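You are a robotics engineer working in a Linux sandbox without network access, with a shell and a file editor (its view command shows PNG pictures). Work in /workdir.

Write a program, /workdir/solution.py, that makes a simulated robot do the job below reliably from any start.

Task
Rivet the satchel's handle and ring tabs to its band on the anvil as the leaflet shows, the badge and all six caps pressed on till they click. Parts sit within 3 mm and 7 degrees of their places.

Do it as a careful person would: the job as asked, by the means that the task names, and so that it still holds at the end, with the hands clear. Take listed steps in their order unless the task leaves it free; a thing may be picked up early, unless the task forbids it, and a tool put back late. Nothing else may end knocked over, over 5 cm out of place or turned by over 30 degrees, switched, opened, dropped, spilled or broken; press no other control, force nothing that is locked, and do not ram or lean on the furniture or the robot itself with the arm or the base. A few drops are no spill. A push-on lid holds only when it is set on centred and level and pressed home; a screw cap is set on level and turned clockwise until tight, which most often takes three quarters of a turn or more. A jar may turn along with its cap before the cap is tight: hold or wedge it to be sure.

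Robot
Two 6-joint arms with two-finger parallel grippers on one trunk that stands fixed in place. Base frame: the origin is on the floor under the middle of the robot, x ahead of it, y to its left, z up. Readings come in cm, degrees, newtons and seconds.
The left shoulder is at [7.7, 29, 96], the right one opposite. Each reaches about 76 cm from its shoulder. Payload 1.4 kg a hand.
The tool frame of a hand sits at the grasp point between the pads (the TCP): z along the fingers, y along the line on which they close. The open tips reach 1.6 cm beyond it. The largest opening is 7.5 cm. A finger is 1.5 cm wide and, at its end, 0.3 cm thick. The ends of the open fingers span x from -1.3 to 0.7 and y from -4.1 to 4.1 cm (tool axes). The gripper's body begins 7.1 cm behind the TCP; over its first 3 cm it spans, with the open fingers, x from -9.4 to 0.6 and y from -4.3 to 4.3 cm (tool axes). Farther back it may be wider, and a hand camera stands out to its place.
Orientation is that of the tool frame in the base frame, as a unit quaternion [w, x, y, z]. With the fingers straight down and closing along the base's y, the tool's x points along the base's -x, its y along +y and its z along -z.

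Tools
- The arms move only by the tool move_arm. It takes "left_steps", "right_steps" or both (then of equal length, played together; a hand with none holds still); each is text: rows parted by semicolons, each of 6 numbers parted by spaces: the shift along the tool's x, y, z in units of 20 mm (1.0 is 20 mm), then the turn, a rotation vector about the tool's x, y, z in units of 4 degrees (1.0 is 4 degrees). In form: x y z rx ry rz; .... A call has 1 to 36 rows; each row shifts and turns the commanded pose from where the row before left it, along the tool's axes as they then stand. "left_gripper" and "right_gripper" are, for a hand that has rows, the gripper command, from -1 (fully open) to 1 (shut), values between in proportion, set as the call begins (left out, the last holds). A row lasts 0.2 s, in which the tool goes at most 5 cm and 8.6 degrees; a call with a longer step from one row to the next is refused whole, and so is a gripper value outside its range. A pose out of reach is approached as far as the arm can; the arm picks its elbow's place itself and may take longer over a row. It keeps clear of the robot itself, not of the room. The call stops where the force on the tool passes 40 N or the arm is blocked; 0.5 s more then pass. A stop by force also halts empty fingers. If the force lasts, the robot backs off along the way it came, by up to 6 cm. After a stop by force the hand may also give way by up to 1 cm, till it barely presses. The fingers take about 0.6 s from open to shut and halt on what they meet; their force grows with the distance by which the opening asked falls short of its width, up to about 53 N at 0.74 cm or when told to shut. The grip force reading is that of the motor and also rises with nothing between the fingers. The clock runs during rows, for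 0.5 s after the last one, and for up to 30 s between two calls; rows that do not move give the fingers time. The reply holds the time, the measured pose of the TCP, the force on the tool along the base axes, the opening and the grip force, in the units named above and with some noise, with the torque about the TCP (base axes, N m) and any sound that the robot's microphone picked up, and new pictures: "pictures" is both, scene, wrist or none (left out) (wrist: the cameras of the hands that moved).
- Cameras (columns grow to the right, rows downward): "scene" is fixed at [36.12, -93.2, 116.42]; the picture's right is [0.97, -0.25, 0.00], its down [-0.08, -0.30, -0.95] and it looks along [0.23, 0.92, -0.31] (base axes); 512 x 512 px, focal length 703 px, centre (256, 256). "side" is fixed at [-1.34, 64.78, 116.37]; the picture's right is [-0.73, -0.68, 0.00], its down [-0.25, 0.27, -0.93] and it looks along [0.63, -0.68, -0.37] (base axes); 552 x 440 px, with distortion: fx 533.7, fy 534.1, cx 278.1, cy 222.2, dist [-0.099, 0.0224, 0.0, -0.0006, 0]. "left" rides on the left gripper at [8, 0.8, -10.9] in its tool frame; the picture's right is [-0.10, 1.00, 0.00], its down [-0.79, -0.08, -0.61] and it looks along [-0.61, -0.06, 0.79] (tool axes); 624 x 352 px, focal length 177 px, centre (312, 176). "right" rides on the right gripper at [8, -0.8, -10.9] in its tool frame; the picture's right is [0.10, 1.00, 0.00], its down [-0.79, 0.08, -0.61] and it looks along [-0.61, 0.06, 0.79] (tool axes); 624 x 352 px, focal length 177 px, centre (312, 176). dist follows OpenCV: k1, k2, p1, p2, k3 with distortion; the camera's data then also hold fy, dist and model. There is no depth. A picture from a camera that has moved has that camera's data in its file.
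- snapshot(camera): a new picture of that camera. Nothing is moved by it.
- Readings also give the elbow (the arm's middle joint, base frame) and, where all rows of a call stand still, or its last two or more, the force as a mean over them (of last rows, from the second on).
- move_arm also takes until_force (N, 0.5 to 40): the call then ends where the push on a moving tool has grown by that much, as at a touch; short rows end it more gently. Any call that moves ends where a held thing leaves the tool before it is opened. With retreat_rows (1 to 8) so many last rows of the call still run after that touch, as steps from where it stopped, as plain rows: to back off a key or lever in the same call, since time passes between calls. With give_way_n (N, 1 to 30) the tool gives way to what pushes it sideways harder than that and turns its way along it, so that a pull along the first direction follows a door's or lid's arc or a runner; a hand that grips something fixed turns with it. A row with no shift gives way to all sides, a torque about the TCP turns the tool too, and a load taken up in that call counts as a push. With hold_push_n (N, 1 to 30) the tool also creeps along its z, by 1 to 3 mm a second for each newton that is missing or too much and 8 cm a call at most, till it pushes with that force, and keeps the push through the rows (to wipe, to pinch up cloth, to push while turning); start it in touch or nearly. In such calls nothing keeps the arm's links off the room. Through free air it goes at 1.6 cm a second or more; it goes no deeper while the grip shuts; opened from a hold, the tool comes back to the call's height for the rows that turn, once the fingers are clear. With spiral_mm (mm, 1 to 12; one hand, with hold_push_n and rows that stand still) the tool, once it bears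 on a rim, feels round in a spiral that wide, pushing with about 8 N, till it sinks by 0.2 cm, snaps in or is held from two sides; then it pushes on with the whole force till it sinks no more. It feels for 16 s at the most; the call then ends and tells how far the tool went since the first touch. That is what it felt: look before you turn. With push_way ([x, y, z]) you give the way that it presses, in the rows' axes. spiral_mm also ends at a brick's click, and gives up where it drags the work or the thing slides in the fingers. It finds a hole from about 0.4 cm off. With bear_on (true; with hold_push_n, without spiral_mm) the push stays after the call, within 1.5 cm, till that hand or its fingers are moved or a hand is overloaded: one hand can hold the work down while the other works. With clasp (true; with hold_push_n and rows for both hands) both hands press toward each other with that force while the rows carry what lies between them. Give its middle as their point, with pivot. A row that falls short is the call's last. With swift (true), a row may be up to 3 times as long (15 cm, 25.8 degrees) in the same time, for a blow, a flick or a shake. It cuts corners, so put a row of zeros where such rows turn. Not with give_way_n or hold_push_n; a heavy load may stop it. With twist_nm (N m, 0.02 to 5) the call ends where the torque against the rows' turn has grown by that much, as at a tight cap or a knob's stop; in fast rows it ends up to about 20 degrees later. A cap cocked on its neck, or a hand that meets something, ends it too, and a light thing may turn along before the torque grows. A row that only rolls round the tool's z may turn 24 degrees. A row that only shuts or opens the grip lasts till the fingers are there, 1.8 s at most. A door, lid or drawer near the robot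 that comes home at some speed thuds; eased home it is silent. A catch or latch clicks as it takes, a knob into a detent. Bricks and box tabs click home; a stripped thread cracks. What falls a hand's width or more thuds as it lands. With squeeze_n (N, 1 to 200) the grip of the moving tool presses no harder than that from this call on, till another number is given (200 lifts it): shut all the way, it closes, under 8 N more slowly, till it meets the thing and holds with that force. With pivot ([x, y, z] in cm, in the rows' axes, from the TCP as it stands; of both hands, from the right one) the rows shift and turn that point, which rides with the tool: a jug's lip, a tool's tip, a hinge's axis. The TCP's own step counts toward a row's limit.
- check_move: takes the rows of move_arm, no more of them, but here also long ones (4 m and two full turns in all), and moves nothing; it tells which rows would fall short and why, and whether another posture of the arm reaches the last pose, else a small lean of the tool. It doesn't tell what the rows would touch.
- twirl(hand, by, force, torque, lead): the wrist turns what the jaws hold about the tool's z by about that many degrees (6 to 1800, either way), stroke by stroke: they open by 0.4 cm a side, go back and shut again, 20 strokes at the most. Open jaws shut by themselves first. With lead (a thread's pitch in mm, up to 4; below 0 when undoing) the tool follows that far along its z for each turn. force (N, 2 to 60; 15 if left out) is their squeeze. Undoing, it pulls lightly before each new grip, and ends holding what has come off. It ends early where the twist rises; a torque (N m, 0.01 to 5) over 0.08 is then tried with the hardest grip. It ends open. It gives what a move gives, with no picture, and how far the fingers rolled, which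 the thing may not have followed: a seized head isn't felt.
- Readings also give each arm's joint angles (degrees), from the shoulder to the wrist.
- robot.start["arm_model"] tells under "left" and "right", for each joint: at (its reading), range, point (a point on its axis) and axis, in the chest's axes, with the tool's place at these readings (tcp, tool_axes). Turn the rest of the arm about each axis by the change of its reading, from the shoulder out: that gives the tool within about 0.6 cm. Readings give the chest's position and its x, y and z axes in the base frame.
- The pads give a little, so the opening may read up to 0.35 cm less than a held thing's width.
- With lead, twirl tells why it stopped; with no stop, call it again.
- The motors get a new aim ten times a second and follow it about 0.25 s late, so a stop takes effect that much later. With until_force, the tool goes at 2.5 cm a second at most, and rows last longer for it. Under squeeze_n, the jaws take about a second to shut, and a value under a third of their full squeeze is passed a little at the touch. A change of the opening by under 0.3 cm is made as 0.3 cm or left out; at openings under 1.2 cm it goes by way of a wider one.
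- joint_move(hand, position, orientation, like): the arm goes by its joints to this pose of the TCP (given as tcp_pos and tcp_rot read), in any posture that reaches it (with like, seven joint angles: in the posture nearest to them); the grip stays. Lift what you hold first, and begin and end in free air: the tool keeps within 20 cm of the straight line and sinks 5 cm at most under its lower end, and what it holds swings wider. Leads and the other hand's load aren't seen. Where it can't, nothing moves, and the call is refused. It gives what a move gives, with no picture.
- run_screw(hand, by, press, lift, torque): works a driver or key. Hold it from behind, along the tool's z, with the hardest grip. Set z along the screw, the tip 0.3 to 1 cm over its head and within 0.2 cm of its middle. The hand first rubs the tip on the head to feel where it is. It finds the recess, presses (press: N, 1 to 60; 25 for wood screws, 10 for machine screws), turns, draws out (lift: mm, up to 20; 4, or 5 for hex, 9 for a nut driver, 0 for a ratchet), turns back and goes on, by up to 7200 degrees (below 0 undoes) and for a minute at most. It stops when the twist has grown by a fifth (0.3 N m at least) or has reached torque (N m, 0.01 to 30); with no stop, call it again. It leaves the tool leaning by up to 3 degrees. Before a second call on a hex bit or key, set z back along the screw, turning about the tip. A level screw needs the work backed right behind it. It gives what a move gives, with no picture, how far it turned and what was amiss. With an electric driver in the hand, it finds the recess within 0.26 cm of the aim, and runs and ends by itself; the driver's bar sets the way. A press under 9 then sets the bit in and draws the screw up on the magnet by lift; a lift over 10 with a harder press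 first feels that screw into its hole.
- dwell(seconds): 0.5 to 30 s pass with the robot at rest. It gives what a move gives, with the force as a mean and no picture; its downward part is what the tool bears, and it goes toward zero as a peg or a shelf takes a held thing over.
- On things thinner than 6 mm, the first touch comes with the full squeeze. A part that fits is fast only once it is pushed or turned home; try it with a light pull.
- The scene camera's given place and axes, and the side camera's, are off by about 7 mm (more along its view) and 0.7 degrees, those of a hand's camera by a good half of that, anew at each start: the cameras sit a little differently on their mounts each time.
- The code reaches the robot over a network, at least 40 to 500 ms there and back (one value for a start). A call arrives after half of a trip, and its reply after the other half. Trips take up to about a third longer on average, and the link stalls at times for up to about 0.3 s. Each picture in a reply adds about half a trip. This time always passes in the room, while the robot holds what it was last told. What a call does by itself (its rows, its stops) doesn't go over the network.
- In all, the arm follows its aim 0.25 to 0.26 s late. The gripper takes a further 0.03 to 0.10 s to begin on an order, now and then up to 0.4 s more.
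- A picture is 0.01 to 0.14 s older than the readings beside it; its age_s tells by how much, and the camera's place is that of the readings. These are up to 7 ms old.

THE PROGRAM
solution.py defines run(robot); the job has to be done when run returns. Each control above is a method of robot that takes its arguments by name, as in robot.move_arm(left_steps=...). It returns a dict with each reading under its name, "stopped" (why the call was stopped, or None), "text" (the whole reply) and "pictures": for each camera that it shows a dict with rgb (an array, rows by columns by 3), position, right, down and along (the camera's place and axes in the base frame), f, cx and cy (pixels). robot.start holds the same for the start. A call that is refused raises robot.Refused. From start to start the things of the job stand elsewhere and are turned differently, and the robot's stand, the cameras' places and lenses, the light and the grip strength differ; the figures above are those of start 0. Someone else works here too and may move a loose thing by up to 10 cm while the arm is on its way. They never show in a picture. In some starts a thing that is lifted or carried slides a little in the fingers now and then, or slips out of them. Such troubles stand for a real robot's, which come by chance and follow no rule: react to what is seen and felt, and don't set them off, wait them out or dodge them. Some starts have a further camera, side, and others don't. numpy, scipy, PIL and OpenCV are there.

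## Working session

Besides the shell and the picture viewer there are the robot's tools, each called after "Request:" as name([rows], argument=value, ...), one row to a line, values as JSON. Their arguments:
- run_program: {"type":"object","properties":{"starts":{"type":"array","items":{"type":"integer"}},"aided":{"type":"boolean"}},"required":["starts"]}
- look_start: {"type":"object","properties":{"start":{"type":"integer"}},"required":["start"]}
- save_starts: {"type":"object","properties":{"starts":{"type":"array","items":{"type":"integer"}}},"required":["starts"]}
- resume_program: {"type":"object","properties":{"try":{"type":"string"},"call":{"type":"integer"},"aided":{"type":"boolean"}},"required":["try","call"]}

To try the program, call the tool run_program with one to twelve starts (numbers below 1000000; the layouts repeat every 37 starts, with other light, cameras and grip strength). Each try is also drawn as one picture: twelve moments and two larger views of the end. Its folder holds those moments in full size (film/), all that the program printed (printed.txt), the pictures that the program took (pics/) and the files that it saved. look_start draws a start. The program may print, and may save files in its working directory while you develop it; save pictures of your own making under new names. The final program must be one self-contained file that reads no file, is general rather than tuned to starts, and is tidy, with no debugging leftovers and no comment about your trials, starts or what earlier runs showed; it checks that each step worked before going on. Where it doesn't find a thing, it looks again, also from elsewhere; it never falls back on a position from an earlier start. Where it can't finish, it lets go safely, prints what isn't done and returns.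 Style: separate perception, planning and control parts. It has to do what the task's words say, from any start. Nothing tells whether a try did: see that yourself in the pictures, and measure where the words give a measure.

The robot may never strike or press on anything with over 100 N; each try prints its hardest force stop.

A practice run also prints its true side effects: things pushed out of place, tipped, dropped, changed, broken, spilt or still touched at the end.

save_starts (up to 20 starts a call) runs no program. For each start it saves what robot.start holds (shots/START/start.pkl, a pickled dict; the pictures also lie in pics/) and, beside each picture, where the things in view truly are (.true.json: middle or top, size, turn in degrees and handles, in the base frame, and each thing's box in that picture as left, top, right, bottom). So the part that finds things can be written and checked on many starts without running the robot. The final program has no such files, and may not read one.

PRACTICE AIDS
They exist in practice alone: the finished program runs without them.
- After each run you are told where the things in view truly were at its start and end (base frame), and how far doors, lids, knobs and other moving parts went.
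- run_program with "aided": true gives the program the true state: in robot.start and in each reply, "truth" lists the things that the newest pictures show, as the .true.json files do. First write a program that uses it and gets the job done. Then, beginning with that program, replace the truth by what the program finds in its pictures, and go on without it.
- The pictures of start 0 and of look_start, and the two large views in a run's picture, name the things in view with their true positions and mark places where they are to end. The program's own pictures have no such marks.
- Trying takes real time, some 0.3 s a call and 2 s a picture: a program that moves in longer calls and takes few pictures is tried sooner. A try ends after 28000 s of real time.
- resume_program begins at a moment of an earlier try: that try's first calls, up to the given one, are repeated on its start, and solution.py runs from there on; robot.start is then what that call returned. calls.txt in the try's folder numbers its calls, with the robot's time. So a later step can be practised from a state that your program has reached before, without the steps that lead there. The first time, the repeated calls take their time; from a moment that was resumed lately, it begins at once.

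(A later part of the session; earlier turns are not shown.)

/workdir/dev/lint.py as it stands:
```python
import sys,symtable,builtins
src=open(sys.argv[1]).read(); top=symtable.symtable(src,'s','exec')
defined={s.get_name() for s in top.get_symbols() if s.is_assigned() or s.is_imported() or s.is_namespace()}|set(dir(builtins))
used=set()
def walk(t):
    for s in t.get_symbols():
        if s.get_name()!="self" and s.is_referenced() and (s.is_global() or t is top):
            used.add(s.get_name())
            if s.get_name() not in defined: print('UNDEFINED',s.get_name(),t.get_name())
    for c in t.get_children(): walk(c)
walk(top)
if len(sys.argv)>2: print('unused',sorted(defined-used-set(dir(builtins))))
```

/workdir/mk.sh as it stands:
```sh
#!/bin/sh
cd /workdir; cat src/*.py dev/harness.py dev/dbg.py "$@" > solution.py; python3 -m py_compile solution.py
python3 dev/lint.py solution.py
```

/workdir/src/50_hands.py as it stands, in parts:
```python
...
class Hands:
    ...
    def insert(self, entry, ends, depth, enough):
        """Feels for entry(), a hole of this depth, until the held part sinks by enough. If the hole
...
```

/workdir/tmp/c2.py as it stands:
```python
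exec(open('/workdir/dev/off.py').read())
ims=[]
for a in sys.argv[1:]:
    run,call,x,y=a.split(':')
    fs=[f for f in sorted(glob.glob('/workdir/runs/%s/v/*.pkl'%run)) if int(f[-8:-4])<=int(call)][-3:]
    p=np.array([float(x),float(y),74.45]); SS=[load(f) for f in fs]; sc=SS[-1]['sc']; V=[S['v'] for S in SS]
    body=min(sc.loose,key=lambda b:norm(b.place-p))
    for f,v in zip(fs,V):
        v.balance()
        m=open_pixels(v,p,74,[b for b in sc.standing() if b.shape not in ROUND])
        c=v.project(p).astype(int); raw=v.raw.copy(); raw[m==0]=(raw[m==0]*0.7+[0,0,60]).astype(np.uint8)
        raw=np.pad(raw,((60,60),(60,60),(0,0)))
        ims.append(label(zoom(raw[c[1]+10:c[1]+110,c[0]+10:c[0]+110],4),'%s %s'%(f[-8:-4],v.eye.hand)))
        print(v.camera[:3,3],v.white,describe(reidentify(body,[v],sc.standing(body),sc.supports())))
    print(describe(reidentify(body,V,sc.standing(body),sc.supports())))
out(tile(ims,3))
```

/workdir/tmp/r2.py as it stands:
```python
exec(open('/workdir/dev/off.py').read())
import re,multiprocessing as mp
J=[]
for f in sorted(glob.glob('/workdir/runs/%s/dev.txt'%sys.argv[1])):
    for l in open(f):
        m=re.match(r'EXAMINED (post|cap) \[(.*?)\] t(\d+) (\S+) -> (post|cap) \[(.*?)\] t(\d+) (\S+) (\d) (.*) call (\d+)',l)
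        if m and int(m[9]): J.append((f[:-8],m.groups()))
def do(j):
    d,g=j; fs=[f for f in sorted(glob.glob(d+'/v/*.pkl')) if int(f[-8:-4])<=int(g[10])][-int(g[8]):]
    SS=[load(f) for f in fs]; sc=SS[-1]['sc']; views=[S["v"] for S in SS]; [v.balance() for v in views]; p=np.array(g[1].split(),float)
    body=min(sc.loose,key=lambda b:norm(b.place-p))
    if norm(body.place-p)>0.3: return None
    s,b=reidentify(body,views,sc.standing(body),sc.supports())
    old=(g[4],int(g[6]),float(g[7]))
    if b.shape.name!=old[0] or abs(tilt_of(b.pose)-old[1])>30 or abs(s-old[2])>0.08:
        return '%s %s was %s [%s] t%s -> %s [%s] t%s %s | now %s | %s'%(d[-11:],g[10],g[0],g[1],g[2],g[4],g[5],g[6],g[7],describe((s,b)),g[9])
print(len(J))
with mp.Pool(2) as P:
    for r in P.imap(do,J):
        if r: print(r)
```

```bash
cd /workdir; python3 - <<'E'
import sys; sys.path.insert(0,'/workdir/dev'); from sub import sub
sub('20','(x + 0.8, 0, z)','(x + 1.4, 0, z)')
sub('10','''"""How far the camera, the gripper and the fingers are from the ledge at the trunk's front and from the arm's base."""''','''"""How far the hand and its camera are from the ledge at the trunk's front and from the arm's base."""''')
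E
./mk.sh; python3 tmp/c2.py 059_start145:8:18.8:-17.2; timeout 500 python3 tmp/r2.py '053_start107' 2>&1 | tail -30
```

```text
[35.12 -7.99 85.74] [ 92. 100. 105.] post [ 18.8 -17.2  74. ] t0 0.46
[ 13.99 -23.3   90.3 ] [125.  128.5 131. ] post [ 18.2 -16.5  74. ] t0 0.00
[ 27.25 -29.59  85.91] [113. 116. 119.] post [ 18.8 -17.1  74. ] t0 0.79
post [ 18.9 -17.2  74. ] t0 0.54
27
53_start107 360 was post [21.2  7.6 74. ] t0 -> post [21.1  7.8 74.1] t0 0.62 | now post [21.1  7.8 74.1] t0 0.90 | None
53_start107 373 was post [47.8  9.  74. ] t0 -> post [47.7  9.3 74. ] t0 0.00 | now cap [47.7  9.  74. ] t0 0.00 | None
53_start107 386 was post [47.7 15.1 74. ] t0 -> post [47.6 15.4 74. ] t0 0.00 | now cap [47.6 15.4 74. ] t0 0.00 | None
53_start107 438 was post [21.1  7.3 74. ] t0 -> post [21.3  7.5 74. ] t0 0.25 | now post [21.3  7.5 74. ] t0 0.62 | None
53_start107 535 was post [26.4  5.9 74. ] t0 -> post [27.6  6.9 74.5] t106 0.39 | now cap [26.8  6.9 74.6] t89 0.47 | None
53_start107 549 was post [21.3  7.5 74. ] t0 -> post [21.3  7.5 74. ] t0 0.32 | now post [21.3  7.4 74. ] t0 0.64 | None
53_start107 657 was post [21.2  7.5 74.1] t0 -> post [21.3  7.4 74. ] t0 0.33 | now post [21.3  7.4 74. ] t0 0.64 | None
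53_start107 750 was post [25.3  5.5 74.5] t105 -> cap [25.4  6.  74. ] t0 0.00 | now post [25.4  5.8 74. ] t0 0.00 | None
53_start107 764 was post [21.3  7.4 74. ] t0 -> post [21.3  7.5 74. ] t0 0.28 | now post [21.4  7.5 74. ] t0 0.63 | None
53_start107 857 was post [26.4  5.9 74. ] t0 -> cap [26.9  6.9 74.6] t89 0.40 | now cap [26.9  7.1 74.6] t90 0.60 | None
53_start107 871 was post [21.3  7.4 74. ] t0 -> post [21.3  7.4 74. ] t0 0.31 | now post [21.3  7.4 74. ] t0 0.64 | None
53_start107 971 was post [21.3  7.4 74. ] t0 -> post [21.3  7.4 74. ] t0 0.32 | now post [21.3  7.4 74. ] t0 0.64 | None
53_start107 1064 was post [23.5  5.8 74.5] t106 -> post [24.3  6.1 74. ] t0 0.00 | now cap [24.3  5.9 74. ] t0 0.00 | None
53_start107 1070 was post [36.1 14.1 74.5] t106 -> post [35.6 15.1 74. ] t0 0.00 | now cap [35.7 14.9 74. ] t0 0.00 | None
53_start107 1077 was post [26.4  5.9 74. ] t0 -> cap [26.9  7.1 74.6] t89 0.28 | now cap [26.9  7.1 74.6] t89 0.49 | None
53_start107 1091 was post [21.3  7.5 74. ] t0 -> post [21.3  7.5 74. ] t0 0.29 | now post [21.3  7.5 74. ] t0 0.62 | None
```

```bash
cd /workdir; cat src/30_plan.py
```

```text
# =============================================================================================
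# Planning
# =============================================================================================

TIP_CORNERS = np.array([-0.52, 0.7])  # the x of the two corners of a finger's tip
ALL_ROUND = range(0, 360, 15)
PRESSING_TILT = 12  # puts the wrist above the fingertips, so that it does not kick aside when a part gives

# The places from which the right hand surveys the table, each with its yaw, tilt and lean; the
# left hand takes their mirror images.
TOUR = [((30, -20, 96), 20, 0, 0), ((40, -10, 92), 10, 0, 0), ((48, -13, 89), 20, 14, 0), ((42, -10, 87), 70, 5, 0),
        ((43, -28, 88), 75, 5, 0), ((36, -18, 90), 30, 0, 24), ((36, -16, 89), 20, 0, -24), ((38, -17, 88), -45, 0, 0),
        ((26, -12, 88), 0, -8, 0), ((28, -30, 88), -10, 0, 0)]
PARKED = ((24, -42, 98), -20, 0, 0)


def station(eye, place, yaw, tilt, lean):
    """A pose that is given for the right hand, for this eye's hand."""
    side = eye.kinematics.sign
    return pointing(np.multiply(place, (1, side, 1)), yaw * side, tilt, lean * side)


class Slot:
    """The place of one part: along the anvil, above its top, and the slots on whose parts it is
    centred. The badge and the caps stand proud of their places until they are pressed."""

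    def __init__(self, shape, along, height, yaws, anchors=()):
        self.shape, self.along, self.yaws, self.anchors = shape, along, yaws, anchors
        self.proud = {BADGE: 0.14, CAP: 0.15}.get(shape, 0)
        self.height = height + self.proud
        self.ends = np.outer((-1, 1), X) * {STRIP: 12.1, BAND: 12.1, HANDLE: 9.6, BADGE: 1.1}.get(shape, 0)
        self.part, self.done = None, False

    def __str__(self):
        return "the %s at %.1f cm from the anvil's middle" % (self.shape.name, self.along)

    def goals(self, scene):
        return [scene.on_anvil(self.along, self.height, yaw) for yaw in self.yaws]

    def home(self, scene, near):
        """The goal that is turned most like a given pose, centred on the anchors as they stand."""
        goal = max(self.goals(scene), key=lambda goal: goal[:3, 0] @ near[:3, 0])
        if not self.anchors:
            return goal
        offsets = np.array([slot.part.place - scene.on_anvil(slot.along)[:3, 3] for slot in self.anchors])
        levers = np.array([slot.along - self.along for slot in self.anchors])
        turn = np.degrees(levers @ offsets @ scene.anvil.pose[:3, 1] / max(levers @ levers, 1))
        return nudged(goal, np.r_[offsets.mean(0)[:2], 0, 0, 0, turn])


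def leaflet_steps():
    """The slots in the order of the leaflet; those of one list are checked together."""
    posts = [Slot(POST, along, -DIMPLE_DEPTH, ALL_ROUND) for along in POST_PLACES]
    on_band = STRIP_THICKNESS + BAND_THICKNESS
    band = Slot(BAND, 0, STRIP_THICKNESS, (0, 180), posts)
    singles = [Slot(STRIP, 0, 0, (0, 180), posts), band, Slot(BADGE, 0, on_band, (0, 180), [band]),
               Slot(TAB, POST_PLACES[5], on_band, [0], posts[5:]), Slot(TAB, POST_PLACES[0], on_band, [180], posts[:1]),
               Slot(HANDLE, 0, on_band, (0, 180), posts[1:5]),
               *(Slot(CAP, post.along, on_band + FOOT_THICKNESS, ALL_ROUND, [post]) for post in [posts[5], *posts[:5]])]
    return [posts[:2:-1], posts[:3], *([slot] for slot in singles)]


class Grasp:
    """A pose of the fingers on a part, the width that they hold, and how far they open for it."""

    def __init__(self, fingers, width, opening, cost=0.0):
        self.fingers, self.width, self.opening, self.cost = fingers, width, opening, cost
        self.point_in_part = apply(fingers, FINGER_END * Z)


def pinch(point, yaw, tilt, pad_x, pad_height=0.0, lean=0.0):
    """The pose of fingers that have this point of their pads at the given point."""
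    return pointing(point, yaw, tilt, lean) @ pose((-pad_x, 0, pad_height - FINGER_END))


def corner_drop(pad_x, tilt):
    """How far the lowest corner of tilted fingertips is below this point of their ends."""
    return np.max((TIP_CORNERS - pad_x) * np.sin(np.radians(tilt)))


def pinch_down_to(level, along, yaw, tilt, lean=0.0, pad_x=None):
    """The pose of fingers whose lowest corner is on this level, beside the given x."""
    pad_x = np.interp(tilt, (-15, 5, 35, 50), (0.0, 0.35, 0.35, 0.6)) if pad_x is None else pad_x
    return pinch((along, 0, level + corner_drop(pad_x, tilt)), yaw, tilt, pad_x, 0, lean)


def tilt_cost(tilt, best=5):
    return ((tilt - best) / 30) ** 2 + max(tilt - 45, -20 - tilt, 0) / 3


@functools.cache
def grasps_of(shape):
    """The ways to hold a part for putting it in its place."""
    tilts = np.r_[-34, -30:51:5, 53]
    if shape is POST:
        return ([Grasp(pinch_down_to(level, 0, yaw, tilt), 0.36, 1.8, cost + tilt_cost(tilt))
                 for yaw in ALL_ROUND for tilt in tilts for level, cost in ((0.75, 0), (1.05, 5))]
                + [Grasp(pinch_down_to(0.75, 0, yaw, tilt, 0, 0.52), 0.36, 1.8, 4 + tilt_cost(tilt))
                   for yaw in ALL_ROUND for tilt in range(-10, 11, 5)])
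    if shape is CAP:
        return ([Grasp(pinch_down_to(0.14, 0, yaw, tilt), 1.14, 2.3, tilt_cost(tilt, PRESSING_TILT))
                 for yaw in ALL_ROUND for tilt in tilts]
                + [Grasp(pinch_down_to(0.1, 0, yaw, tilt, 0, pad_x), 1.14, 1.9, 3 + tilt_cost(tilt))
                   for yaw in ALL_ROUND for tilt, pad_x in ((20, -0.4), (30, -0.15), (40, 0.05), (50, 0.35))])
    if shape in (STRIP, BAND):
        width = np.ptp(shape.corners[:, 1])
        overhanging = [(-0.45 - 0.03 * abs(lean), lean, abs(lean) / 2) for lean in (0, -7, 7, -14, 14)]
        return [Grasp(pinch_down_to(level, along, yaw, tilt, lean), width, width + 1.4,
                      cost + tilt_cost(tilt) + max(tilt - 30, 0) / 5 + (along / 5) ** 2)
                for yaw in (0, 180) for tilt in tilts[4:-1] for along in np.arange(-11, 11.1)
                for level, lean, cost in [*overhanging, (0.0, 0, 25)]]
    if shape is HANDLE:
        return [Grasp(pinch((0, 0, 4.46), yaw, tilt, 0, 0.9, lean), 1.72, 3.6, tilt_cost(tilt) + (lean / 20) ** 2)
                for yaw in (0, 180) for tilt in tilts for lean in np.arange(-60, 61, 7.5)]
    if shape is TAB:
        return ([Grasp(pinch((RING, 0, 1.7), yaw, tilt, 0.1), 0.34, 1.8, tilt_cost(tilt))
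                 for yaw in (-90, 90) for tilt in tilts]
                + [Grasp(pinch_down_to(0.45, RING, yaw, tilt), 3.0, 4.4, 4 + tilt_cost(tilt))
                   for yaw in (0, 180) for tilt in tilts])
    return [Grasp(pinch_down_to(0.27, 0, yaw, tilt, 0, np.interp(tilt, (-15, 15), (-0.37, 0.55))),
                  width, width + 1.4, cost + tilt_cost(tilt))
            for yaws, width, cost in (((0, 180), 1.76, 0), ((-90, 90), 3.92, 15)) for yaw in yaws for tilt in tilts]


# The line about which a small part is turned upright: its direction, its height in the part, and its length there.
AXLES = {POST: (Y, POST_HEAD / 2, 1.12), CAP: (Y, 0.42, 1.12), BADGE: (X, 0.19, 3.92)}


def fallen_grasps(body, turns=(-90, 90)):
    """The ways to hold a fallen small part; unless other turns are given, at the ends of its axle."""
    axle, height, width = AXLES[body.shape]
    middle = apply(body.pose, height * Z)
    rise = min(middle[2] - max(apply(body.pose, body.shape.corners)[:, 2].min(), TABLE) - 0.12, 0.48)
    grasps = []
    for turn, tilt in itertools.product(turns, range(-33, 52, 6)):
        pad_x = np.interp(tilt, (-27, 45), (0.05, 0.3))
        pad_height = (rise - corner_drop(pad_x, tilt)) / np.cos(np.radians(tilt))
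        fingers = pinch(middle, heading(body.pose[:3, :3] @ axle) + turn, tilt, pad_x, pad_height)
        grasps.append(Grasp(inverse(body.pose) @ fingers, width, width + 1.1, (wrap(turn, 90) / 15) ** 2))
    return grasps


@functools.cache
def pushes_on(shape):
    """The ways to set the fingertips on the top of a part."""
    top = shape.corners[:, 2].max() * Z
    return [Grasp(pinch(top, yaw, tilt, 0.6), 0.3, 0.3, ((tilt - PRESSING_TILT) / 5) ** 2)
            for yaw in ALL_ROUND for tilt in range(6, 49, 3)]


def clearance(shape, placed, obstacles):
    """The least gap between a shape at a pose and the obstacles, up to 1.5 cm."""
    edges = apply(placed, shape.edges)
    gap = 1.5
    for body in obstacles:
        near = edges[norm(edges - apply(body.pose, body.shape.middle)) < body.shape.radius + 1.5]
        if len(near):
            gap = min(gap, body.shape.distance(apply(inverse(body.pose), near)),
                      shape.distance(apply(inverse(placed) @ body.pose, body.shape.edges)))
    return gap


def clearance_above(shape, placed, obstacles):
    """As clearance, also on the way down to that pose."""
    return min(clearance(shape, shifted(placed, rise * Z), obstacles) for rise in (0, 1.3, 3))


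def crowding_at(fingers, opening, obstacles):
    """The cost of bringing the fingers down to a pose among obstacles. They may end close above
    what the part lies on, but need room at their sides."""
    hand = gripper(round(opening, 1))
    last = clearance(hand, fingers, obstacles)
    if last < -0.15:
        return np.inf
    beside = min(clearance(hand, shifted(fingers, rise * Z), obstacles) for rise in (0.5, 1.5, 3))
    cost = 12 * max(1 - beside / 0.65, 0) ** 2 + 3 * max(1 - last / 0.3, 0) ** 2 + 20 * (min(last, beside) < 0.02)
    return cost if beside > -0.15 else np.inf


def hindrance(eye, fingers, spot, screens):
    """The cost of a camera that comes close to these bodies, or does not see the spot for them, on the way down to a pose."""
    cameras = [shifted(fingers @ inverse(eye.grip), rise * Z)[:3, 3] for rise in (1.2, 3)]
    blind = sum(hidden_from(camera, spot[None], screens, 0.3)[0] or eye.ledge_hides(camera, spot - X) for camera in cameras)
    return 3 * blind + 10 * (1 - clearance(CAMERA, fingers, [body for body in screens if body.shape in TALL]) / 1.5) ** 2


def likeliest(tried):
    """Where a hole most likely is, from where it seemed to be, after dabs at these offsets have missed it."""
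    offsets = prism(list(itertools.product(np.linspace(-0.4, 0.4, 41), repeat=2)), 0)
    odds = (1 + (norm(offsets) / 0.12) ** 2) ** -2
    for offset in tried:
        odds *= 1 - 0.7 * np.exp(-(norm((offsets - offset)[:, :2]) / 0.085) ** 2)
    return offsets[odds.argmax()]


class Transfer:
    """One carry of a part: the hand, its grasp, and the poses at which it takes and leaves the part."""

    def __init__(self, eye, grasp, start, goal, cost, crowding):
        self.eye, self.grasp, self.start, self.goal = eye, grasp, start, goal
        self.cost, self.crowding = cost + crowding, crowding  # in all, and of the obstacles at the goal


class Planner:
    """Chooses hands, grasps, stopovers and viewpoints that suit the arms and keep clear of things."""

    FRONT, BACK, LEFT = -20, 19, 34  # how far the table is free, in the frame of the bench

    def __init__(self, scene, eyes):
        self.scene, self.eyes = scene, eyes
        self.mishaps = []  # the poses of the fingers at which something has gone wrong
        self.strong_reach = dict.fromkeys(eyes, 54)  # how far from its base each arm can press hard enough

    def bad_luck(self, fingers):
        """The cost of coming back to where something has gone wrong, turned in the same way."""
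        twists = [twist_between(mishap, fingers) for mishap in self.mishaps]
        return 4 * sum(norm(twist[:2]) < 2 and abs(twist[2]) < 4 and norm(twist[3:]) < 20 for twist in twists)

    def feebleness(self, goals):
        """The cost, for each arm and goal, of having to press a part home there."""
        return 1.5 * np.maximum([[norm((goal[:3, 3] - eye.kinematics.base)[:2]) - self.strong_reach[eye] for goal in goals]
                                 for eye in self.eyes], 0)

    def by_arm(self, goals, goal_costs):
        """Pairs each eye with the costs of the goals, which may be the same for both."""
        return zip(self.eyes, np.broadcast_to(goal_costs, (len(self.eyes), len(goals))))

    def strain(self, eye, fingers):
        """How awkward each of these poses is for the arm; infinite where it is out of reach."""
        kinematics, corners = eye.kinematics, gripper(2.0).outermost
        heights = fingers[..., 2, :3] @ corners.T + fingers[..., 2, 3:] - TABLE
        free = np.all(heights > np.interp(FINGER_END - corners[:, 2], (0, 6), (-0.15, 0.45)), -1)
        fingers, costs = fingers[free], np.where(free, 0.0, np.inf)
        for rise in (0, 2.5):
            tools = shifted(fingers, rise * Z - eye.errors[16:])
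            joints = kinematics.joints(tools) - eye.errors[:6]
            room = kinematics.margins(joints) - [5, 5, 7, 4, 4, 4]
            tight = np.maximum(1 - room / [15, 15, 49, 15, 15, 15], 0) ** 2 @ [1, 1, 3.8, 1, 1, 1]
            folded = np.sum(np.maximum((joints[:, [0, 2]] - [60, 135]) / 12, 0) ** 2, -1)
            gap = kinematics.trunk_gap(tools)
            near_trunk = 4 * np.maximum(1 - gap / 4, 0) ** 2 + 20 * np.maximum(0.7 - gap, 0)
            costs[free] += np.where((room.min(-1) > 0) & (gap > -1.5), tight + folded + near_trunk, np.inf)
        fingers = inverse(self.scene.bench) @ fingers
        x, y, z = np.moveaxis(fingers[:, :3, :3] @ corners.T + fingers[:, :3, 3:], 1, 0)
        costs[free] += 2 * np.maximum(x - self.BACK - 0.3 * z, 0).max(-1) + 0.2 * np.maximum(y - self.LEFT - z, 0).max(-1)
        return costs

    def strains(self, eye, places, holds, place_costs=0):
        """The strain of each hold on a part at each of these poses."""
        batches = np.array_split(np.reshape(places, (-1, 1, 4, 4)), len(places) * len(holds) // 5000 + 1)
        return np.vstack([self.strain(eye, batch @ holds) for batch in batches]) + np.reshape(place_costs, (-1, 1))

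    def transfers(self, start, goals, grasps, obstacles, goal_costs=0):
        """Yields the ways to carry a part from start to one of the goals, about the best first."""
        crowdings = {}

        def crowding(fingers, opening):
            key = opening, fingers.round(2).tobytes()
            if key not in crowdings:
                crowdings[key] = crowding_at(fingers, opening, obstacles) + self.bad_luck(fingers)
            return crowdings[key]

        @functools.cache
        def hindrance_at_start(eye, grasp):
            screens = [body for body in obstacles if body.shape in (*TALL, ANVIL, BADGE, BAND, STRIP)]
            return hindrance(eye, start @ grasp.fingers, apply(start, grasp.point_in_part), screens)

        tall = [body for body in obstacles if body.shape in TALL]
        options = []
        holds = np.array([grasp.fingers for grasp in grasps])
        for eye, extras in self.by_arm(goals, goal_costs):
            costs = self.strain(eye, start @ holds) + [grasp.cost for grasp in grasps]
            usable = np.flatnonzero(np.isfinite(costs))
            costs = costs[usable] + self.strains(eye, goals, holds[usable], extras)
            options += [(costs[k, j], eye, grasps[usable[j]], goals[k]) for k, j in np.argwhere(np.isfinite(costs))]
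        options.sort(key=lambda option: option[0])
        waiting = []
        for cost, eye, grasp, goal in options:
            while waiting and waiting[-1].cost <= cost:
                yield waiting.pop()
            cost += crowding(start @ grasp.fingers, grasp.opening)
            at_goal = crowding(goal @ grasp.fingers, grasp.width + 0.3) if np.isfinite(cost) else np.inf
            if np.isfinite(at_goal):
                cost += hindrance(eye, goal @ grasp.fingers, goal[:3, 3] + 0.6 * Z, tall)
                waiting.append(Transfer(eye, grasp, start, goal, cost + hindrance_at_start(eye, grasp), at_goal))
                waiting.sort(key=lambda transfer: -transfer.cost)
        yield from reversed(waiting)

    def prospects(self, starts, goals, grasps, goal_costs=0):
        """The cost of the best transfer from each of the starts, leaving obstacles aside."""
        holds = np.array([grasp.fingers for grasp in grasps])
        return np.min([(self.strains(eye, starts, holds) + [grasp.cost for grasp in grasps]
                        + self.strains(eye, goals, holds, extras).min(0, initial=np.inf)).min(1)
                       for eye, extras in self.by_arm(goals, goal_costs)], 0)

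    def outlook(self, shape, starts, goals):
        """The prospects of upright parts of this shape; caps are pressed home by the hand that brings them."""
        return self.prospects(starts, goals, grasps_of(shape), self.feebleness(goals) * (shape is CAP))

    def free_spots(self, body, count=6):
        """Places on the bare table in front of the anvil, apart from each other, with the most room round them."""
        spots = apply(self.scene.bench, [(-x, y, 0) for x in range(6, 17, 2) for y in range(-18, 19, 2)])
        others = np.vstack([apply(other.pose, other.shape.edges) for other in self.scene.standing(body)])
        room = np.array([min(norm((others - spot)[:, :2]).min(), 6) for spot in spots]) - 0.01 * norm(spots - body.place)
        chosen = []
        for _ in range(count):
            chosen.append(spots[room.argmax()])
            room[norm(spots - chosen[-1]) < 7] = -np.inf
        return chosen

    def rests(self, body, tilts=(0,), drops=(0,)):
        """Poses in which a part can be let go, and their costs, which grow from tilt to tilt: on the
        bare table or, for the long flat parts, across the block, where their ends can be taken again."""
        poses, costs = [], []
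        blocks = [other for other in self.scene.fixtures if other.shape is BLOCK and body.shape in (STRIP, BAND)]
        others = self.scene.standing(body, *blocks)
        flats = ([block.pose @ pose((0, y, BLOCK_TOP), yaw * Z)
                  for block in blocks for y in (0, -4, 4) for yaw in (0, -15, 15, 180, 165, 195)]
                 or [pose(spot, yaw * Z) for spot in self.free_spots(body) for yaw in ALL_ROUND])
        for flat in flats:
            front = apply(inverse(self.scene.bench) @ flat, body.shape.corners)[:, 0].min()
            gap = clearance(body.shape, flat, others)
            if gap > 0.15 if blocks else gap > 1.0 and front > self.FRONT:
                for tilt, drop in itertools.product(tilts, drops):
                    turn = pose(turn=tilt * AXLES.get(body.shape, [Y])[0])
                    poses.append(flat @ shifted(turn, (drop - apply(turn, body.shape.corners)[:, 2].min()) * Z))
                    costs.append(0.5 * tilts.index(tilt) ** 2 + 3 * drop)
        return poses, costs

    def deliveries(self, body, goals):
        """Yields the ways to carry an upright part straight to one of the goals."""
        return self.transfers(body.pose, goals, grasps_of(body.shape), self.scene.standing(body),
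                              self.feebleness(goals) * (body.shape is CAP))

    def pushes(self, body):
        """Yields the ways to press on a part where it is."""
        return self.transfers(body.pose, [body.pose], pushes_on(body.shape), self.scene.standing(body),
                              self.feebleness([body.pose]))

    def stopovers(self, body, goals):
        """Yields the ways to carry a part to a place from which it gets to one of the goals more easily."""
        rests, _ = self.rests(body)
        return self.transfers(body.pose, rests, grasps_of(body.shape), self.scene.standing(body),
                              self.outlook(body.shape, rests, goals))

    def returns(self, body, start, grasps):
        """Yields the ways to put a part back where it came from or, rather if it is a post or cap, on the bare table."""
        rests, costs = self.rests(body)
        return self.transfers(start, [body.berth, *rests], grasps, self.scene.standing(body),
                              [2 if body.shape in ROUND else -3, *costs])

    def rightings(self, body, detour_cost):
        """Yields the ways to turn a fallen small part onto its base or, if it lies on its top,
        onto its side, and the ways to lay it where that is done more easily."""
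        tilt, obstacles = tilt_of(body.pose), self.scene.standing(body)
        rests, costs = self.rests(body, (90, 96, 99, 102) if tilt > 125 else (0, 12, 24, 34), (0.05, 0.25, 0.6))
        spins = range(0, 180, 15) if tilt > 170 and body.shape is CAP else [0]
        twins = [Body(body.shape, body.pose @ pose(turn=spin * Z)) for spin in spins]
        options = [self.transfers(twin.pose, rests, fallen_grasps(twin), obstacles, costs) for twin in twins]
        layings, _ = self.rests(body, [tilt], [0.05])
        grasps = fallen_grasps(body, range(0, 360, 18) if body.shape is CAP else (-90, 90, -70, 70, -110, 110))
        detours = self.prospects(layings, rests, fallen_grasps(body), costs) + detour_cost
        return heapq.merge(*options, self.transfers(body.pose, layings, grasps, obstacles, detours), key=lambda t: t.cost)

    def access(self, body, obstacles):
        """The cost of taking an upright part up and setting it down again among these obstacles."""
        return next((transfer.cost for transfer in self.transfers(body.pose, [body.pose], grasps_of(body.shape), obstacles)),
                    np.inf)

    def needs_moving(self, body, finished):
        """Whether a tab, post or cap lies where the bodies of the finished work would cover it or wall it
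        in, or has fallen and so needs room all round."""
        spots = abs(apply(inverse(self.scene.anvil.pose) @ body.pose, body.shape.edges))[:, :2]
        if np.all(spots < (15.5, 3.0), 1).any() or tilt_of(body.pose) > 35:
            return True
        fixtures = self.scene.fixtures
        return body.shape is CAP and self.access(body, fixtures + finished) > max(self.access(body, fixtures) + 6, 12)

    def sweep_places(self):
        """Places from whose near views the whole table round the anvil is seen."""
        return [apply(self.scene.bench, (x, y, 0)) for x, y in (
            (-12, 22), (10, 22), (10, 8), (-12, 8), (-12, -8), (10, -8), (10, -24), (-12, -24))]

    def lookout(self, place):
        """The point over a place at which to look so that the hand keeps above whatever may be there."""
        height = 5.5 if self.scene.lacks_tall() else 1.5
        return np.r_[place[:2], max(TABLE + height, level_at(place, self.scene.supports()) + 0.5)]

    def view_poses(self, eye, place, sought, apart_from, along, extra_cost):
        """Yields poses from which a camera sees the bodies that are sought at a place closely and
        aslant, from other sides than the given views, and rather along this direction."""
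        stances = list(itertools.product(ALL_ROUND, range(-20, 51, 10), (-6, -2, 1.5, 3.5, 6), (0, 4)))
        poses = np.array([pose(place, yaw * Z) @ pointing((beyond, 0, 4.6 - 0.02 * tilt + rise), 0, tilt)
                          for yaw, tilt, beyond, rise in stances])
        cameras = poses @ inverse(eye.grip)
        sights = place - cameras[:, :3, 3]
        costs = extra_cost + self.strain(eye, poses) + (norm(sights) / 9) ** 2 + 4 * unit(sights)[:, 2] ** 2
        costs += [0.3 * max(-tilt, tilt - 40, 0) + max(-beyond, 0) for _, tilt, beyond, _ in stances]
        costs += 25 * ramp(-unit(sights)[:, 2], 0.88, 1) - 20 * unit(sights) @ along
        costs[(dot(unit(sights), cameras[:, :3, 2]) < 0.82) | eye.ledge_hides(cameras[:, :3, 3], place - 2 * X)] = np.inf
        for view in apart_from:
            costs += 8 * np.maximum(unit(sights * [1, 1, 0]) @ unit((place - view.camera[:3, 3]) * [1, 1, 0]), 0) ** 2
        screens = [body for body in self.scene.standing(*sought) if body.shape not in ROUND]
        usable, obstacles = np.flatnonzero(np.isfinite(costs)), self.scene.standing()
        for probe in place + prism(circle(0.45, count=4), -0.15) if len(usable) else ():
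            costs[usable] += 5 * hidden_from(probe, cameras[usable, :3, 3], screens)
        for k in usable[np.argsort(costs[usable])]:
            if clearance_above(LOOKING_HAND, poses[k], obstacles) > 1.2:
                yield costs[k], eye, poses[k]
```

```bash
cd /workdir; cat src/40_arm.py src/26_survey.py src/25_scene.py src/24_scene.py
```

```text
# =============================================================================================
# Control
# =============================================================================================


class FellShort(Trouble):
    """The robot has not let an arm get to where it was sent."""


class Arm:
    """Moves one arm. Targets are true poses of the fingers; aims are poses as the motors read them."""

    COMPLIANCE = np.array([0.65, 0.65, 0.67, 4.9, 4.7, 4.7])  # degrees per N m
    BACKLASH = np.array([0.11, 0, 0, 0, 0, 0])  # of the joints that no weight holds to one side
    MOST_LAG = 10.8  # an arm whose shoulder trails its aim by much more is stopped as blocked
    PRESSES = (20, 25, 29, 33, 37)  # in N

    def __init__(self, robot, hand):
        self.robot, self.hand = robot, hand
        self.eye = Eye(hand, robot.start)
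        self.kinematics = self.eye.kinematics
        self.drift = np.zeros(6)  # the slack of the joints in the latest picture
        self.joints = self.kinematics.joints(read_tool(robot.start, hand))
        self.snaps = 0
        self.note(robot.start)
        self.aim = self.kinematics.tool(self.joints)
        self.lead = np.eye(4)  # from the aim, as it is counted here, to what the motors are really told

    def note(self, reply):
        self.reply = reply
        motors = self.kinematics.joints(read_tool(reply, self.hand))
        self.eye.lash = np.clip(self.joints - motors, -self.BACKLASH, self.BACKLASH)
        self.joints = motors + self.eye.lash
        self.opening = reply[self.hand + "_grip_width"]
        self.force = np.array(reply.get(self.hand + "_mean force", reply[self.hand + "_ft_force"]))
        self.snaps += any(line.startswith("heard") and ("snap" in line or "click" in line)
                          for line in reply.get("text", "").splitlines())

    @property
    def fingers(self):
        return self.eye.fingers(self.joints + self.drift)

    def command(self, target):
        """The aim at which an arm without friction would have its fingers at the target."""
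        return self.kinematics.tool(self.eye.joints_for(target) - self.drift)

    def row(self, aim):
        """The row that takes the aim there, rounded as the robot rounds it."""
        step = inverse(self.aim) @ aim
        shift, turn = step[:3, 3].round(2), turn_of(step).round(2)
        if max(norm(shift), norm(turn)) < 0.025:
            return "0 0 0 0 0 0"
        self.aim = self.aim @ pose(shift, turn)
        return " ".join("%g" % value for value in np.r_[shift / 2, turn / 4])

    def play(self, aims, rest=2, opening=None, look=False, **options):
        """Plays the aims, one a row, and rests for some rows; tells whether all were played."""
        aims = [*aims, *[aims[-1] if aims else self.aim] * rest]
        if opening is not None:
            options[self.hand + "_gripper"] = float(np.clip(1 - opening / 3.75, -1, 1))
        for first in range(0, len(aims), 36):
            if look and first + 36 >= len(aims):
                options["pictures"] = "wrist"
            start = self.aim
            options[self.hand + "_steps"] = ";".join(self.row(aim) for aim in aims[first:first + 36])
            try:
                self.note(self.robot.move_arm(**options))
            except self.robot.Refused as refusal:
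                self.aim = start
                raise Trouble("a move was refused: %s" % refusal)
            if self.reply["stopped"] or "out of reach" in self.reply["text"]:
                self.aim = self.kinematics.tool(self.joints)
                if self.reply["stopped"]:  # the motors are now told just this pose
                    self.aim = inverse(self.lead) @ self.aim
                return False
        return True

    def recount(self, twist):
        """Counts the aim as lying elsewhere by this twist, so that later moves end less far by it."""
        aim = nudged(self.aim, twist)
        self.lead, self.aim = self.lead @ self.aim @ inverse(aim), aim

    def follow(self, gain):
        """Counts the aim as being nearer to where the arm is, so that later moves make up for its lag."""
        self.recount(gain * twist_between(self.aim, self.kinematics.tool(self.joints)))

    def line(self, start, end, pace=1.0):
        """Aims that lead from start to end in a straight line; pace is in cm a row."""
        twist = twist_between(start, end)
        count = int(max(norm(twist[:3]) / pace, norm(twist[3:]) / 7.5)) + 1
        return [nudged(start, twist * (k + 1) / count) for k in range(count)]

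    def raised(self, aim, floor, corners):
        """The aim lifted until these corners of the tool frame are above the floor, drawn in if
        that is out of reach, and kept off the trunk."""
        lowest = apply(self.eye.fingers(self.kinematics.joints(aim)), corners)[:, 2].min()
        aim = shifted(aim, max(floor - lowest, 0) * Z)
        inward = unit((self.kinematics.base - aim[:3, 3]) * [1, 1, 0])
        for _ in range(40):
            if self.kinematics.joints(aim)[2] < 30:
                aim = shifted(aim, 0.25 * inward)
            elif self.kinematics.trunk_gap(aim) < 2:
                aim = shifted(aim, (0.25, 0, 0.15))
            else:
                break
        return aim

    def route(self, start, end, floor, corners):
        """Aims that lead up, across with all joints turning evenly, and down."""
        twist = twist_between(start, end)
        if norm(twist[:2]) < 1.5 and norm(twist[3:]) < 8:
            return self.line(start, end)
        first, last = self.kinematics.joints(start), self.kinematics.joints(end)
        count = int(max(norm(twist[:3]) / 3, norm(twist[3:]) / 6, abs(last - first).max() / 6)) + 2
        across = [self.raised(self.kinematics.tool(joints), floor, corners) for joints in np.linspace(first, last, count)]
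        aims = self.line(start, across[0], 2.0) + across[:1]
        for aim in across[1:] + across[-1:]:
            aims += self.line(aims[-1], aim, 4.5)
        return aims + self.line(aims[-1], end, 1.5)

    def travel(self, target, floor, corners, **options):
        """Goes to the target by way of the floor; the fingers open or shut only once they are up there."""
        up = self.raised(self.aim, floor, corners)
        if abs(options.get("opening", self.opening) - self.opening) > 0.5 and up[2, 3] > self.aim[2, 3] + 1:
            self.play(self.line(self.aim, up, 2.0), rest=0)
        if not self.play(self.route(self.aim, self.command(target), floor, corners), **options):
            print('TRAVEL', said(self))  #D
            raise (Trouble if self.reply["stopped"] else FellShort)("the %s arm was stopped on its way" % self.hand)

    def can_travel(self, targets, floor, corners):
        """Whether the robot would let the arm travel to these targets, one after the other."""
        start, rows = self.aim, []
        for target in targets:
            aims = self.route(self.aim, self.command(target), floor, corners)
            samples = np.linspace(0, len(aims) - 1, 36 // len(targets)).round().astype(int)
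            rows += [self.row(aims[k]) for k in np.unique(samples)]
        self.aim = start
        text = self.robot.check_move(**{self.hand + "_steps": ";".join(rows)})["text"]
        if "short" in text: print('  refused', self.hand, text[:150])  #D
        return "short" not in text

    def reach(self, target, gain=0.0, pace=0.5, **options):
        """Goes straight to the target, making up for this share of the present lag."""
        self.follow(gain)
        return self.play(self.line(self.aim, self.command(target), pace), **options)

    def settle(self, target, across, height=0.08, tries=8):
        """Shifts about until the fingertips are near their place at the target, or meet something;
        returns how far they are from there."""
        for attempt in range(tries + 1):
            error = apply(self.fingers, FINGER_END * Z) - apply(target, FINGER_END * Z)
            slack = 1 + 0.1 * attempt
            near = norm(error[:2]) < across * slack and abs(error[2]) < height * slack
            if near or attempt == tries or norm(self.force) > 7:
                return norm(error)
            self.reach(target, 0.5)

    def lift(self, height):
        """Goes up, and also forward if the trunk is in the way."""
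        if not self.play(self.line(self.aim, shifted(self.aim, height * Z), 0.5)) and "body" in self.reply["text"]:
            self.play(self.line(self.aim, shifted(self.aim, (5, 0, height)), 0.5))

    def back_off(self):
        """Takes the fingers off what they lean on. The aim goes too high at first, as friction holds them back."""
        up = shifted(self.aim, 4 * Z)
        self.play([*self.line(self.aim, up, 0.8), *self.line(up, shifted(up, -1.5 * Z), 0.5)])

    def grip(self, opening, squeeze=200, **options):
        """Shuts or opens the fingers and gives them time."""
        self.play([], rest=8 if opening == 0 else 4, opening=opening, squeeze_n=squeeze, **options)

    def pushing(self, target, point, force):
        """The aim at which the fingers stay at the target while they push down on a point."""
        joints = self.eye.joints_for(target) - self.drift
        _, axes, pivots = self.kinematics.chain(joints)
        torques = np.cross(axes, point - self.eye.errors[16:] - pivots) @ (-0.01 * force * Z)
        return self.kinematics.tool(joints + self.COMPLIANCE * torques)

    def touch(self, target, point, force, clear=0.3, **options):
        """Hops onto the target and leans lightly on a point there. The aim hops much higher than
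        the fingers do, as friction holds them back both ways. Tells whether that went smoothly."""
        top, above, down = (self.command(shifted(target, height * Z)) for height in (clear + 1.1, clear, 0))
        rise = shifted(self.aim, max(top[2, 3] - self.aim[2, 3], 0) * Z)
        return self.play([*self.line(self.aim, rise, 0.8), *self.line(rise, top, 0.5), *self.line(top, above, 0.6),
                          *self.line(above, down, 0.2), *self.line(down, self.pushing(target, point, force), 0.3)],
                         **options)

    def strength(self, target, point):
        """The hardest push on a point that keeps the shoulder's lag within its limit."""
        idle, loaded = (self.kinematics.joints(self.lead @ self.pushing(target, point, force))[1] for force in (0, 20))
        return 20 * (self.joints[1] + self.MOST_LAG - idle) / (loaded - idle)

    def press(self, target, point, leeway):
        """Presses on a point, harder each time and at last for longer, until something snaps or the
        fingers have moved by the leeway; tells whether it has snapped."""
        snaps, most = self.snaps, min(self.strength(target, point), self.PRESSES[-1])
        for force in (*(each for each in self.PRESSES if each < most), most):
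            aims, held = [self.aim], (force - 2, force) * 3 * int(force == most)
            for each in (*np.arange(3, min(force, 20), 3), force, force, *held, force / 2, force / 4, 2):
                aims += self.line(aims[-1], self.pushing(target, point, each), 3.5)
            self.play(aims[1:], squeeze_n=200)
            print('   press %d' % force, self.fingers[:3, 3] - target[:3, 3], self.force, 'most %.1f' % most, len(aims), said(self))  #D
            if self.snaps > snaps or self.reply["stopped"] or norm((self.fingers - target)[:3, 3]) > leeway:
                break
        self.last_force = force  #D
        return self.snaps > snaps

    def allow_for(self, error):
        """Makes later moves end less far by this twist, as far as it is level and small."""
        limits = np.array([0.2, 0.2, 0, 0, 0, 0.6])
        self.recount(np.clip(error, -limits, limits))

    def view(self):
        if self.hand not in self.reply["pictures"]:
            self.play([], rest=1, look=True)
        return View(self.eye, self.reply)


FLAT = (1, 1, 0, 0, 0, 4)  # the spread of a thing that stands on a known level

# How many there are of each of the larger parts, and the levels on which to look for them,
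# each with the thing that can hold a part there.
ON_TABLE, ON_BLOCK, ON_RACK = (0, None), (BLOCK_TOP, BLOCK), (RACK_TOP, RACK)
LARGE_PARTS = {BAND: (1, [ON_RACK, ON_TABLE, ON_BLOCK]), STRIP: (1, [ON_RACK, ON_TABLE, ON_BLOCK]),
               HANDLE: (1, [ON_TABLE]), BADGE: (1, [(STAND_TOP, STAND), ON_TABLE, (ANVIL_TOP + 0.45, BAND)]),
               TAB: (2, [ON_TABLE, ON_BLOCK])}

# The least sum of pattern score and outline match at which a thing counts as found.
MERITS = {ANVIL: 1.0, BLOCK: 1.2, BAND: 1.3, STRIP: 1.0, HANDLE: 1.0, BADGE: 1.3, TAB: 1.1}


def find_large(plan, shape, levels, scene):
    """The thing of this shape that the plan shows best, besides the known ones; None if there is none."""
    for level, holder in levels:
        stands = [body for body in scene.fixtures + scene.placed if body.shape is holder]
        if holder in (BLOCK, BAND) and not stands:
            continue
        known = [body for body in scene.standing(*scene.fixtures) if body.top > TABLE + level + 0.1]
        merits = {}
        for score, guess in plan.search(shape, level, 3, known, stands):
            if score > 0.2 and (shape is not BADGE or plan.is_ours(guess[:3, 3])):
                if shape is BADGE and holder is not STAND:
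                    score, body = identify_badge(guess, plan.views, scene.bodies())
                    merits[body], body.certainty = MERITS[BADGE] + score - 0.45, score
                else:
                    body = Body(shape, guess, FLAT)
                    merits[body] = score + refine(body, plan.views, scene.bodies(), (4, 3, 2), 8 + shape.radius ** 2)
        print('  cand', shape.name, level, [(b.place[:2].round(), round(float(m), 2)) for b, m in merits.items()])  #D
        if merits and max(merits.values()) > MERITS[shape]:
            return max(merits, key=merits.get)
        scene.hints += [body.place for body in merits if merits[body] > MERITS[shape] - 0.15]
    return None


def find_stand(body, views, scene):
    """Adds the rack or stand on which a part was found, if it is not known yet."""
    shape, height, sides = {BADGE: (STAND, STAND_TOP, [0]), BAND: (RACK, RACK_TOP, [-3.25, 3.25])}[body.shape]
    if body.place[2] > TABLE + 1 and all(other.shape is not shape for other in scene.fixtures):
        stands = [Body(shape, body.pose @ pose((0, side, -height)), FLAT) for side in sides]
        scene.fixtures.append(max(stands, key=lambda stand: refine(stand, views, scene.bodies(), (4, 3, 2))))


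def find_missing_parts(scene, plan):
    for shape, (_, levels) in LARGE_PARTS.items():
        for _ in range(scene.missing(shape)):
            for body in filter(None, [find_large(plan, shape, levels, scene)]):
                scene.loose.append(body)
                if shape in (BADGE, BAND):
                    find_stand(body, plan.views, scene)


def find_missing_rivets(scene, plan):
    missing = scene.missing(POST) + scene.missing(CAP)
    if missing:
        known = [body for body in (*scene.standing(), *scene.ghosts) if body.shape in ROUND]
        blockers = [body for body in scene.standing() if body.shape not in ROUND]
        scene.loose += find_rivets(plan, scene.supports(), blockers, known)[:missing]


def calibrate_on(bodies, views, blockers, reaches, marks=(), spots=()):
    """Fits the eyes' errors, the views and the bodies together."""
    eyes = list({view.eye: 0 for view in views})
    for reach in reaches:
        outlines = [trace(view, body, reach, blockers, noise=1) for view in views for body in bodies
                    if body.shape.radius > 5 or view.shows(body.place) and view.scale(body.place) > 6]
        adjust([*spots, *outlines], [*bodies, *marks], views, eyes, tolerance=reach / 3)


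def read_scene(views):
    """Calibrates the eyes on the views of a first survey, and finds the larger things on the table."""
    scene = Scene()
    for eye in {view.eye: 0 for view in views}:
        fit_fingers(eye, [view for view in views if view.eye is eye])
    marks, spots = calibrate_on_spots(views)
    scene.anvil = find_large(Plan(views, pose(TABLE * Z), (), 0.25, (22, -36), (76, 42)), ANVIL, [ON_TABLE], scene)
    if scene.anvil is None:
        raise Trouble("the anvil is not to be seen")
    scene.fixtures.append(scene.anvil)
    for view in views:
        view.eye.bench = scene.bench
        view.balance()
    calibrate_on([scene.anvil], views, [], (3, 2, 1.5), marks, spots)
    plan = Plan(views, scene.bench, [scene.anvil])
    scene.fixtures += filter(None, [find_large(plan, BLOCK, [ON_TABLE], scene)])
    find_missing_parts(scene, plan)
    calibrate_on([body for body in scene.bodies() if body.shape.radius > 5 and body.shape is not RACK],
                 views, scene.bodies(), (2, 1.5), marks, spots)
    for body in scene.loose:
        refine(body, views, scene.bodies(), (2, 1.5))
    return scene


def recalibrate(scene, views):
    """Improves the eyes' errors with everything that has been found since the first survey."""
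    bodies = [body for body in scene.bodies() if body.shape not in (RACK, STAND) and tilt_of(body.pose) < 5]
    for body in bodies:
        body.expect((1, 1, 0, 0, 0, 0 if body.shape in ROUND else 4))
    calibrate_on(bodies, views, scene.bodies(), (2, 1.5))


# How far a part that was put in its place may be from there: across, up and tilted.
LEEWAY = {POST: (0.25, 0.3, 8.5), CAP: (0.25, 0.2, 14), BADGE: (0.27, 0.15, 8), TAB: (0.25, 0.3, 7),
          STRIP: (0.5, 0.55, 8), BAND: (0.4, 0.45, 6), HANDLE: (0.4, 0.45, 6)}
YAW_LEEWAY = 4.5


def measure(body, home, views, blockers):
    """Fits the pose of a part that should be at home; tells whether it is there at all."""
    tilt = {POST: 15, CAP: 10, BADGE: 10, TAB: 5}.get(body.shape, 3)
    spread = (0.3, 0.3, 0.1 if body.shape is POST else 0.3, tilt, tilt, 0 if body.shape in ROUND else tilt)
    match = refine_from([shifted(home, height * Z) for height in (0, 0.5, 1.0)], body, views, blockers, spread, 0.6)
    body.match = match  #D
    doubtful = body.shape is BADGE or body.shape is POST and not sits_well(body, home, [0 * Z])
    return match > (0.62 if body.shape is BADGE else 0.5 if doubtful else 0.33)


def sits_well(body, home, ends):
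    """Whether a part is near enough to its home, also at these ends of it."""
    across, up, tilt = LEEWAY[body.shape]
    misses = apply(body.pose, ends) - apply(home, ends)
    return (norm(misses[:, :2]).max() < across and misses[:, 2].max() < up and tilt_of(body.pose) < tilt
            and (body.shape in ROUND or abs(twist_between(home, body.pose)[5]) < YAW_LEEWAY))


def measure_level(body, home, views, blockers):
    """Fits the pose of a part that is known to have the height and tilt of its home, if it shows well."""
    body.pose = levelled(body.pose, home)
    body.expect((0.2, 0.2, 0, 0, 0, 0 if body.shape in ROUND else 2))
    if refine(body, views, blockers, (2, 1.5)) < 0.35:
        body.pose = body.guess


def measure_swivel(body, home, views, blockers):
    """Fits the pose of a part that is fast at the origin of its home; returns how far it is turned
    from that, or infinity if it is not to be seen."""
    starts = [home @ pose(turn=yaw * Z) for yaw in (0, -10, 10, -20, 20, -32, 32, -45, 45)]
    match = refine_from(starts, body, views, blockers, (0.1, 0.1, 0.1, 2, 2, 5), 0.8)
    body.match = match  #D
    return abs(twist_between(home, body.pose)[5]) if match > 0.33 else np.inf


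def gleams(post, views):
    """Whether the upper half of a standing post is gold in all the views that show it well."""
    shaft = post.place + np.outer(np.linspace(0.65, 1.25, 5), Z)
    for view in views:
        if view.shows(shaft).all() and view.scale(post.place) > 8:
            asides = np.outer(np.linspace(-0.25, 0.25, 11), unit(np.cross(post.place - view.camera[:3, 3], Z)))
            print('  gleam %.2f' % view.values("gold", view.project(shaft + asides[:, None])).mean(1).max(), end='')  #D
            if view.values("gold", view.project(shaft + asides[:, None])).mean(1).max() < 0.2:
                return False
    return True


class Scene:
    """What is known to be where: fixtures, loose parts, and the parts already in their places."""

    def __init__(self):
        self.anvil = None
        self.fixtures, self.loose, self.placed = [], [], []
        self.hints = []  # places where a missing part may be
        self.ghosts = {}  # small parts that a close look has not borne out, with their scores

    @property
    def bench(self):
        """The frame of the table: under the anvil's middle, x away from the front edge, y along the anvil."""
        return self.anvil.pose @ pose(turn=-90 * Z)

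    def bodies(self, *excepted):
        return [body for body in self.fixtures + self.loose + self.placed if body not in excepted]

    def standing(self, *excepted):
        return [body for body in self.bodies(*excepted) if body.holder is None]

    def supports(self):
        """The things on which a small part may lie."""
        return [self.anvil] + [body for body in self.standing() if body.shape in (BLOCK, RACK, STRIP, BAND)]

    def top(self):
        """The height that nothing on the table reaches, also if a large part has gone astray."""
        return max(TABLE + (8 if self.lacks_tall() else 4), *(body.top for body in self.standing()))

    def lacks_tall(self):
        return any(self.missing(shape) for shape in (HANDLE, STRIP, BAND))

    def count(self, *shapes):
        return sum(body.shape in shapes for body in self.loose + self.placed)

    def missing(self, shape):
        return max(LARGE_PARTS.get(shape, [len(POST_PLACES)])[0] - self.count(shape), 0)

    def complete(self):
        return not any(self.missing(shape) for shape in (*LARGE_PARTS, *ROUND))

    def doubtful(self):
        """The small parts that need a close look: a fallen badge, the caps, and all but the clear, upright posts."""
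        return [body for body in self.loose if body.certainty < (
            0.8 if body.shape is POST and tilt_of(body.pose) < 35 and self.count(POST) <= len(POST_PLACES) else np.inf)]

    def forget(self, body):
        for bodies in (self.loose, self.placed):
            if body in bodies:
                bodies.remove(body)

    def on_anvil(self, along=0.0, height=0.0, yaw=0.0):
        return self.anvil.pose @ pose((along, 0, ANVIL_TOP + height), yaw * Z)


class Watch:
    """The views of one approach, fitted together with everything that they show."""

    def __init__(self, scene, unsure=()):
        self.scene, self.views, self.sightings = scene, [], []
        self.free = scene.standing(scene.anvil, *unsure)
        for body in self.free:
            body.expect((0.12, 0.12, 0, 0, 0, 0 if body.shape in ROUND else 0.4))

    def add(self, view):
        blockers = self.scene.bodies()
        shown = [self.scene.anvil] + [
            body for body in self.free if body.holder is None and (
                body.shape.radius > 5 or view.shows(body.place) and view.scale(body.place) > 5.5)]
        self.views.append(view)
        for reach in (3, 2, 1.5):
            fresh = [trace(view, body, reach, blockers) for body in shown]
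            fresh = [s for s in fresh if np.isfinite(s.noise).sum() > max(0.4 * len(s.points), 2)]
            shown = [sighting.body for sighting in fresh]
            seen = [body for body in self.free if any(s.body is body for s in self.sightings + fresh)]
            adjust(self.sightings + fresh, seen, self.views, tolerance=reach / 2.5)
        self.sightings += fresh
        for body in seen:
            if body not in self.scene.placed:
                body.pose = body.guess
        return view


def fit_fingers(eye, views):
    """Finds where the fingers are in the camera's axes, from their dark outlines."""
    fingers = Body(None, np.eye(4), [0.4] * 3 + [0.25] * 3)
    fingers.holder = eye
    for reach in (10, 6, 3, 2, 1.5):
        sightings = []
        for view in views:
            view.clear = np.ones_like(view.clear)
            fingers.shape = Shape("fingers", [Piece(solid, DARK) for solid in finger_solids(view.opening)[:4]])
            sightings.append(trace(view, fingers, reach))
            sightings[-1].noise = np.where(sightings[-1].points[:, 2] > -3, sightings[-1].noise, np.inf)
        adjust(sightings, [fingers], tolerance=reach / 2.5)
    eye.grip = eye.grip @ fingers.pose
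    for view in views:
        view.update()
        view.balance()
```

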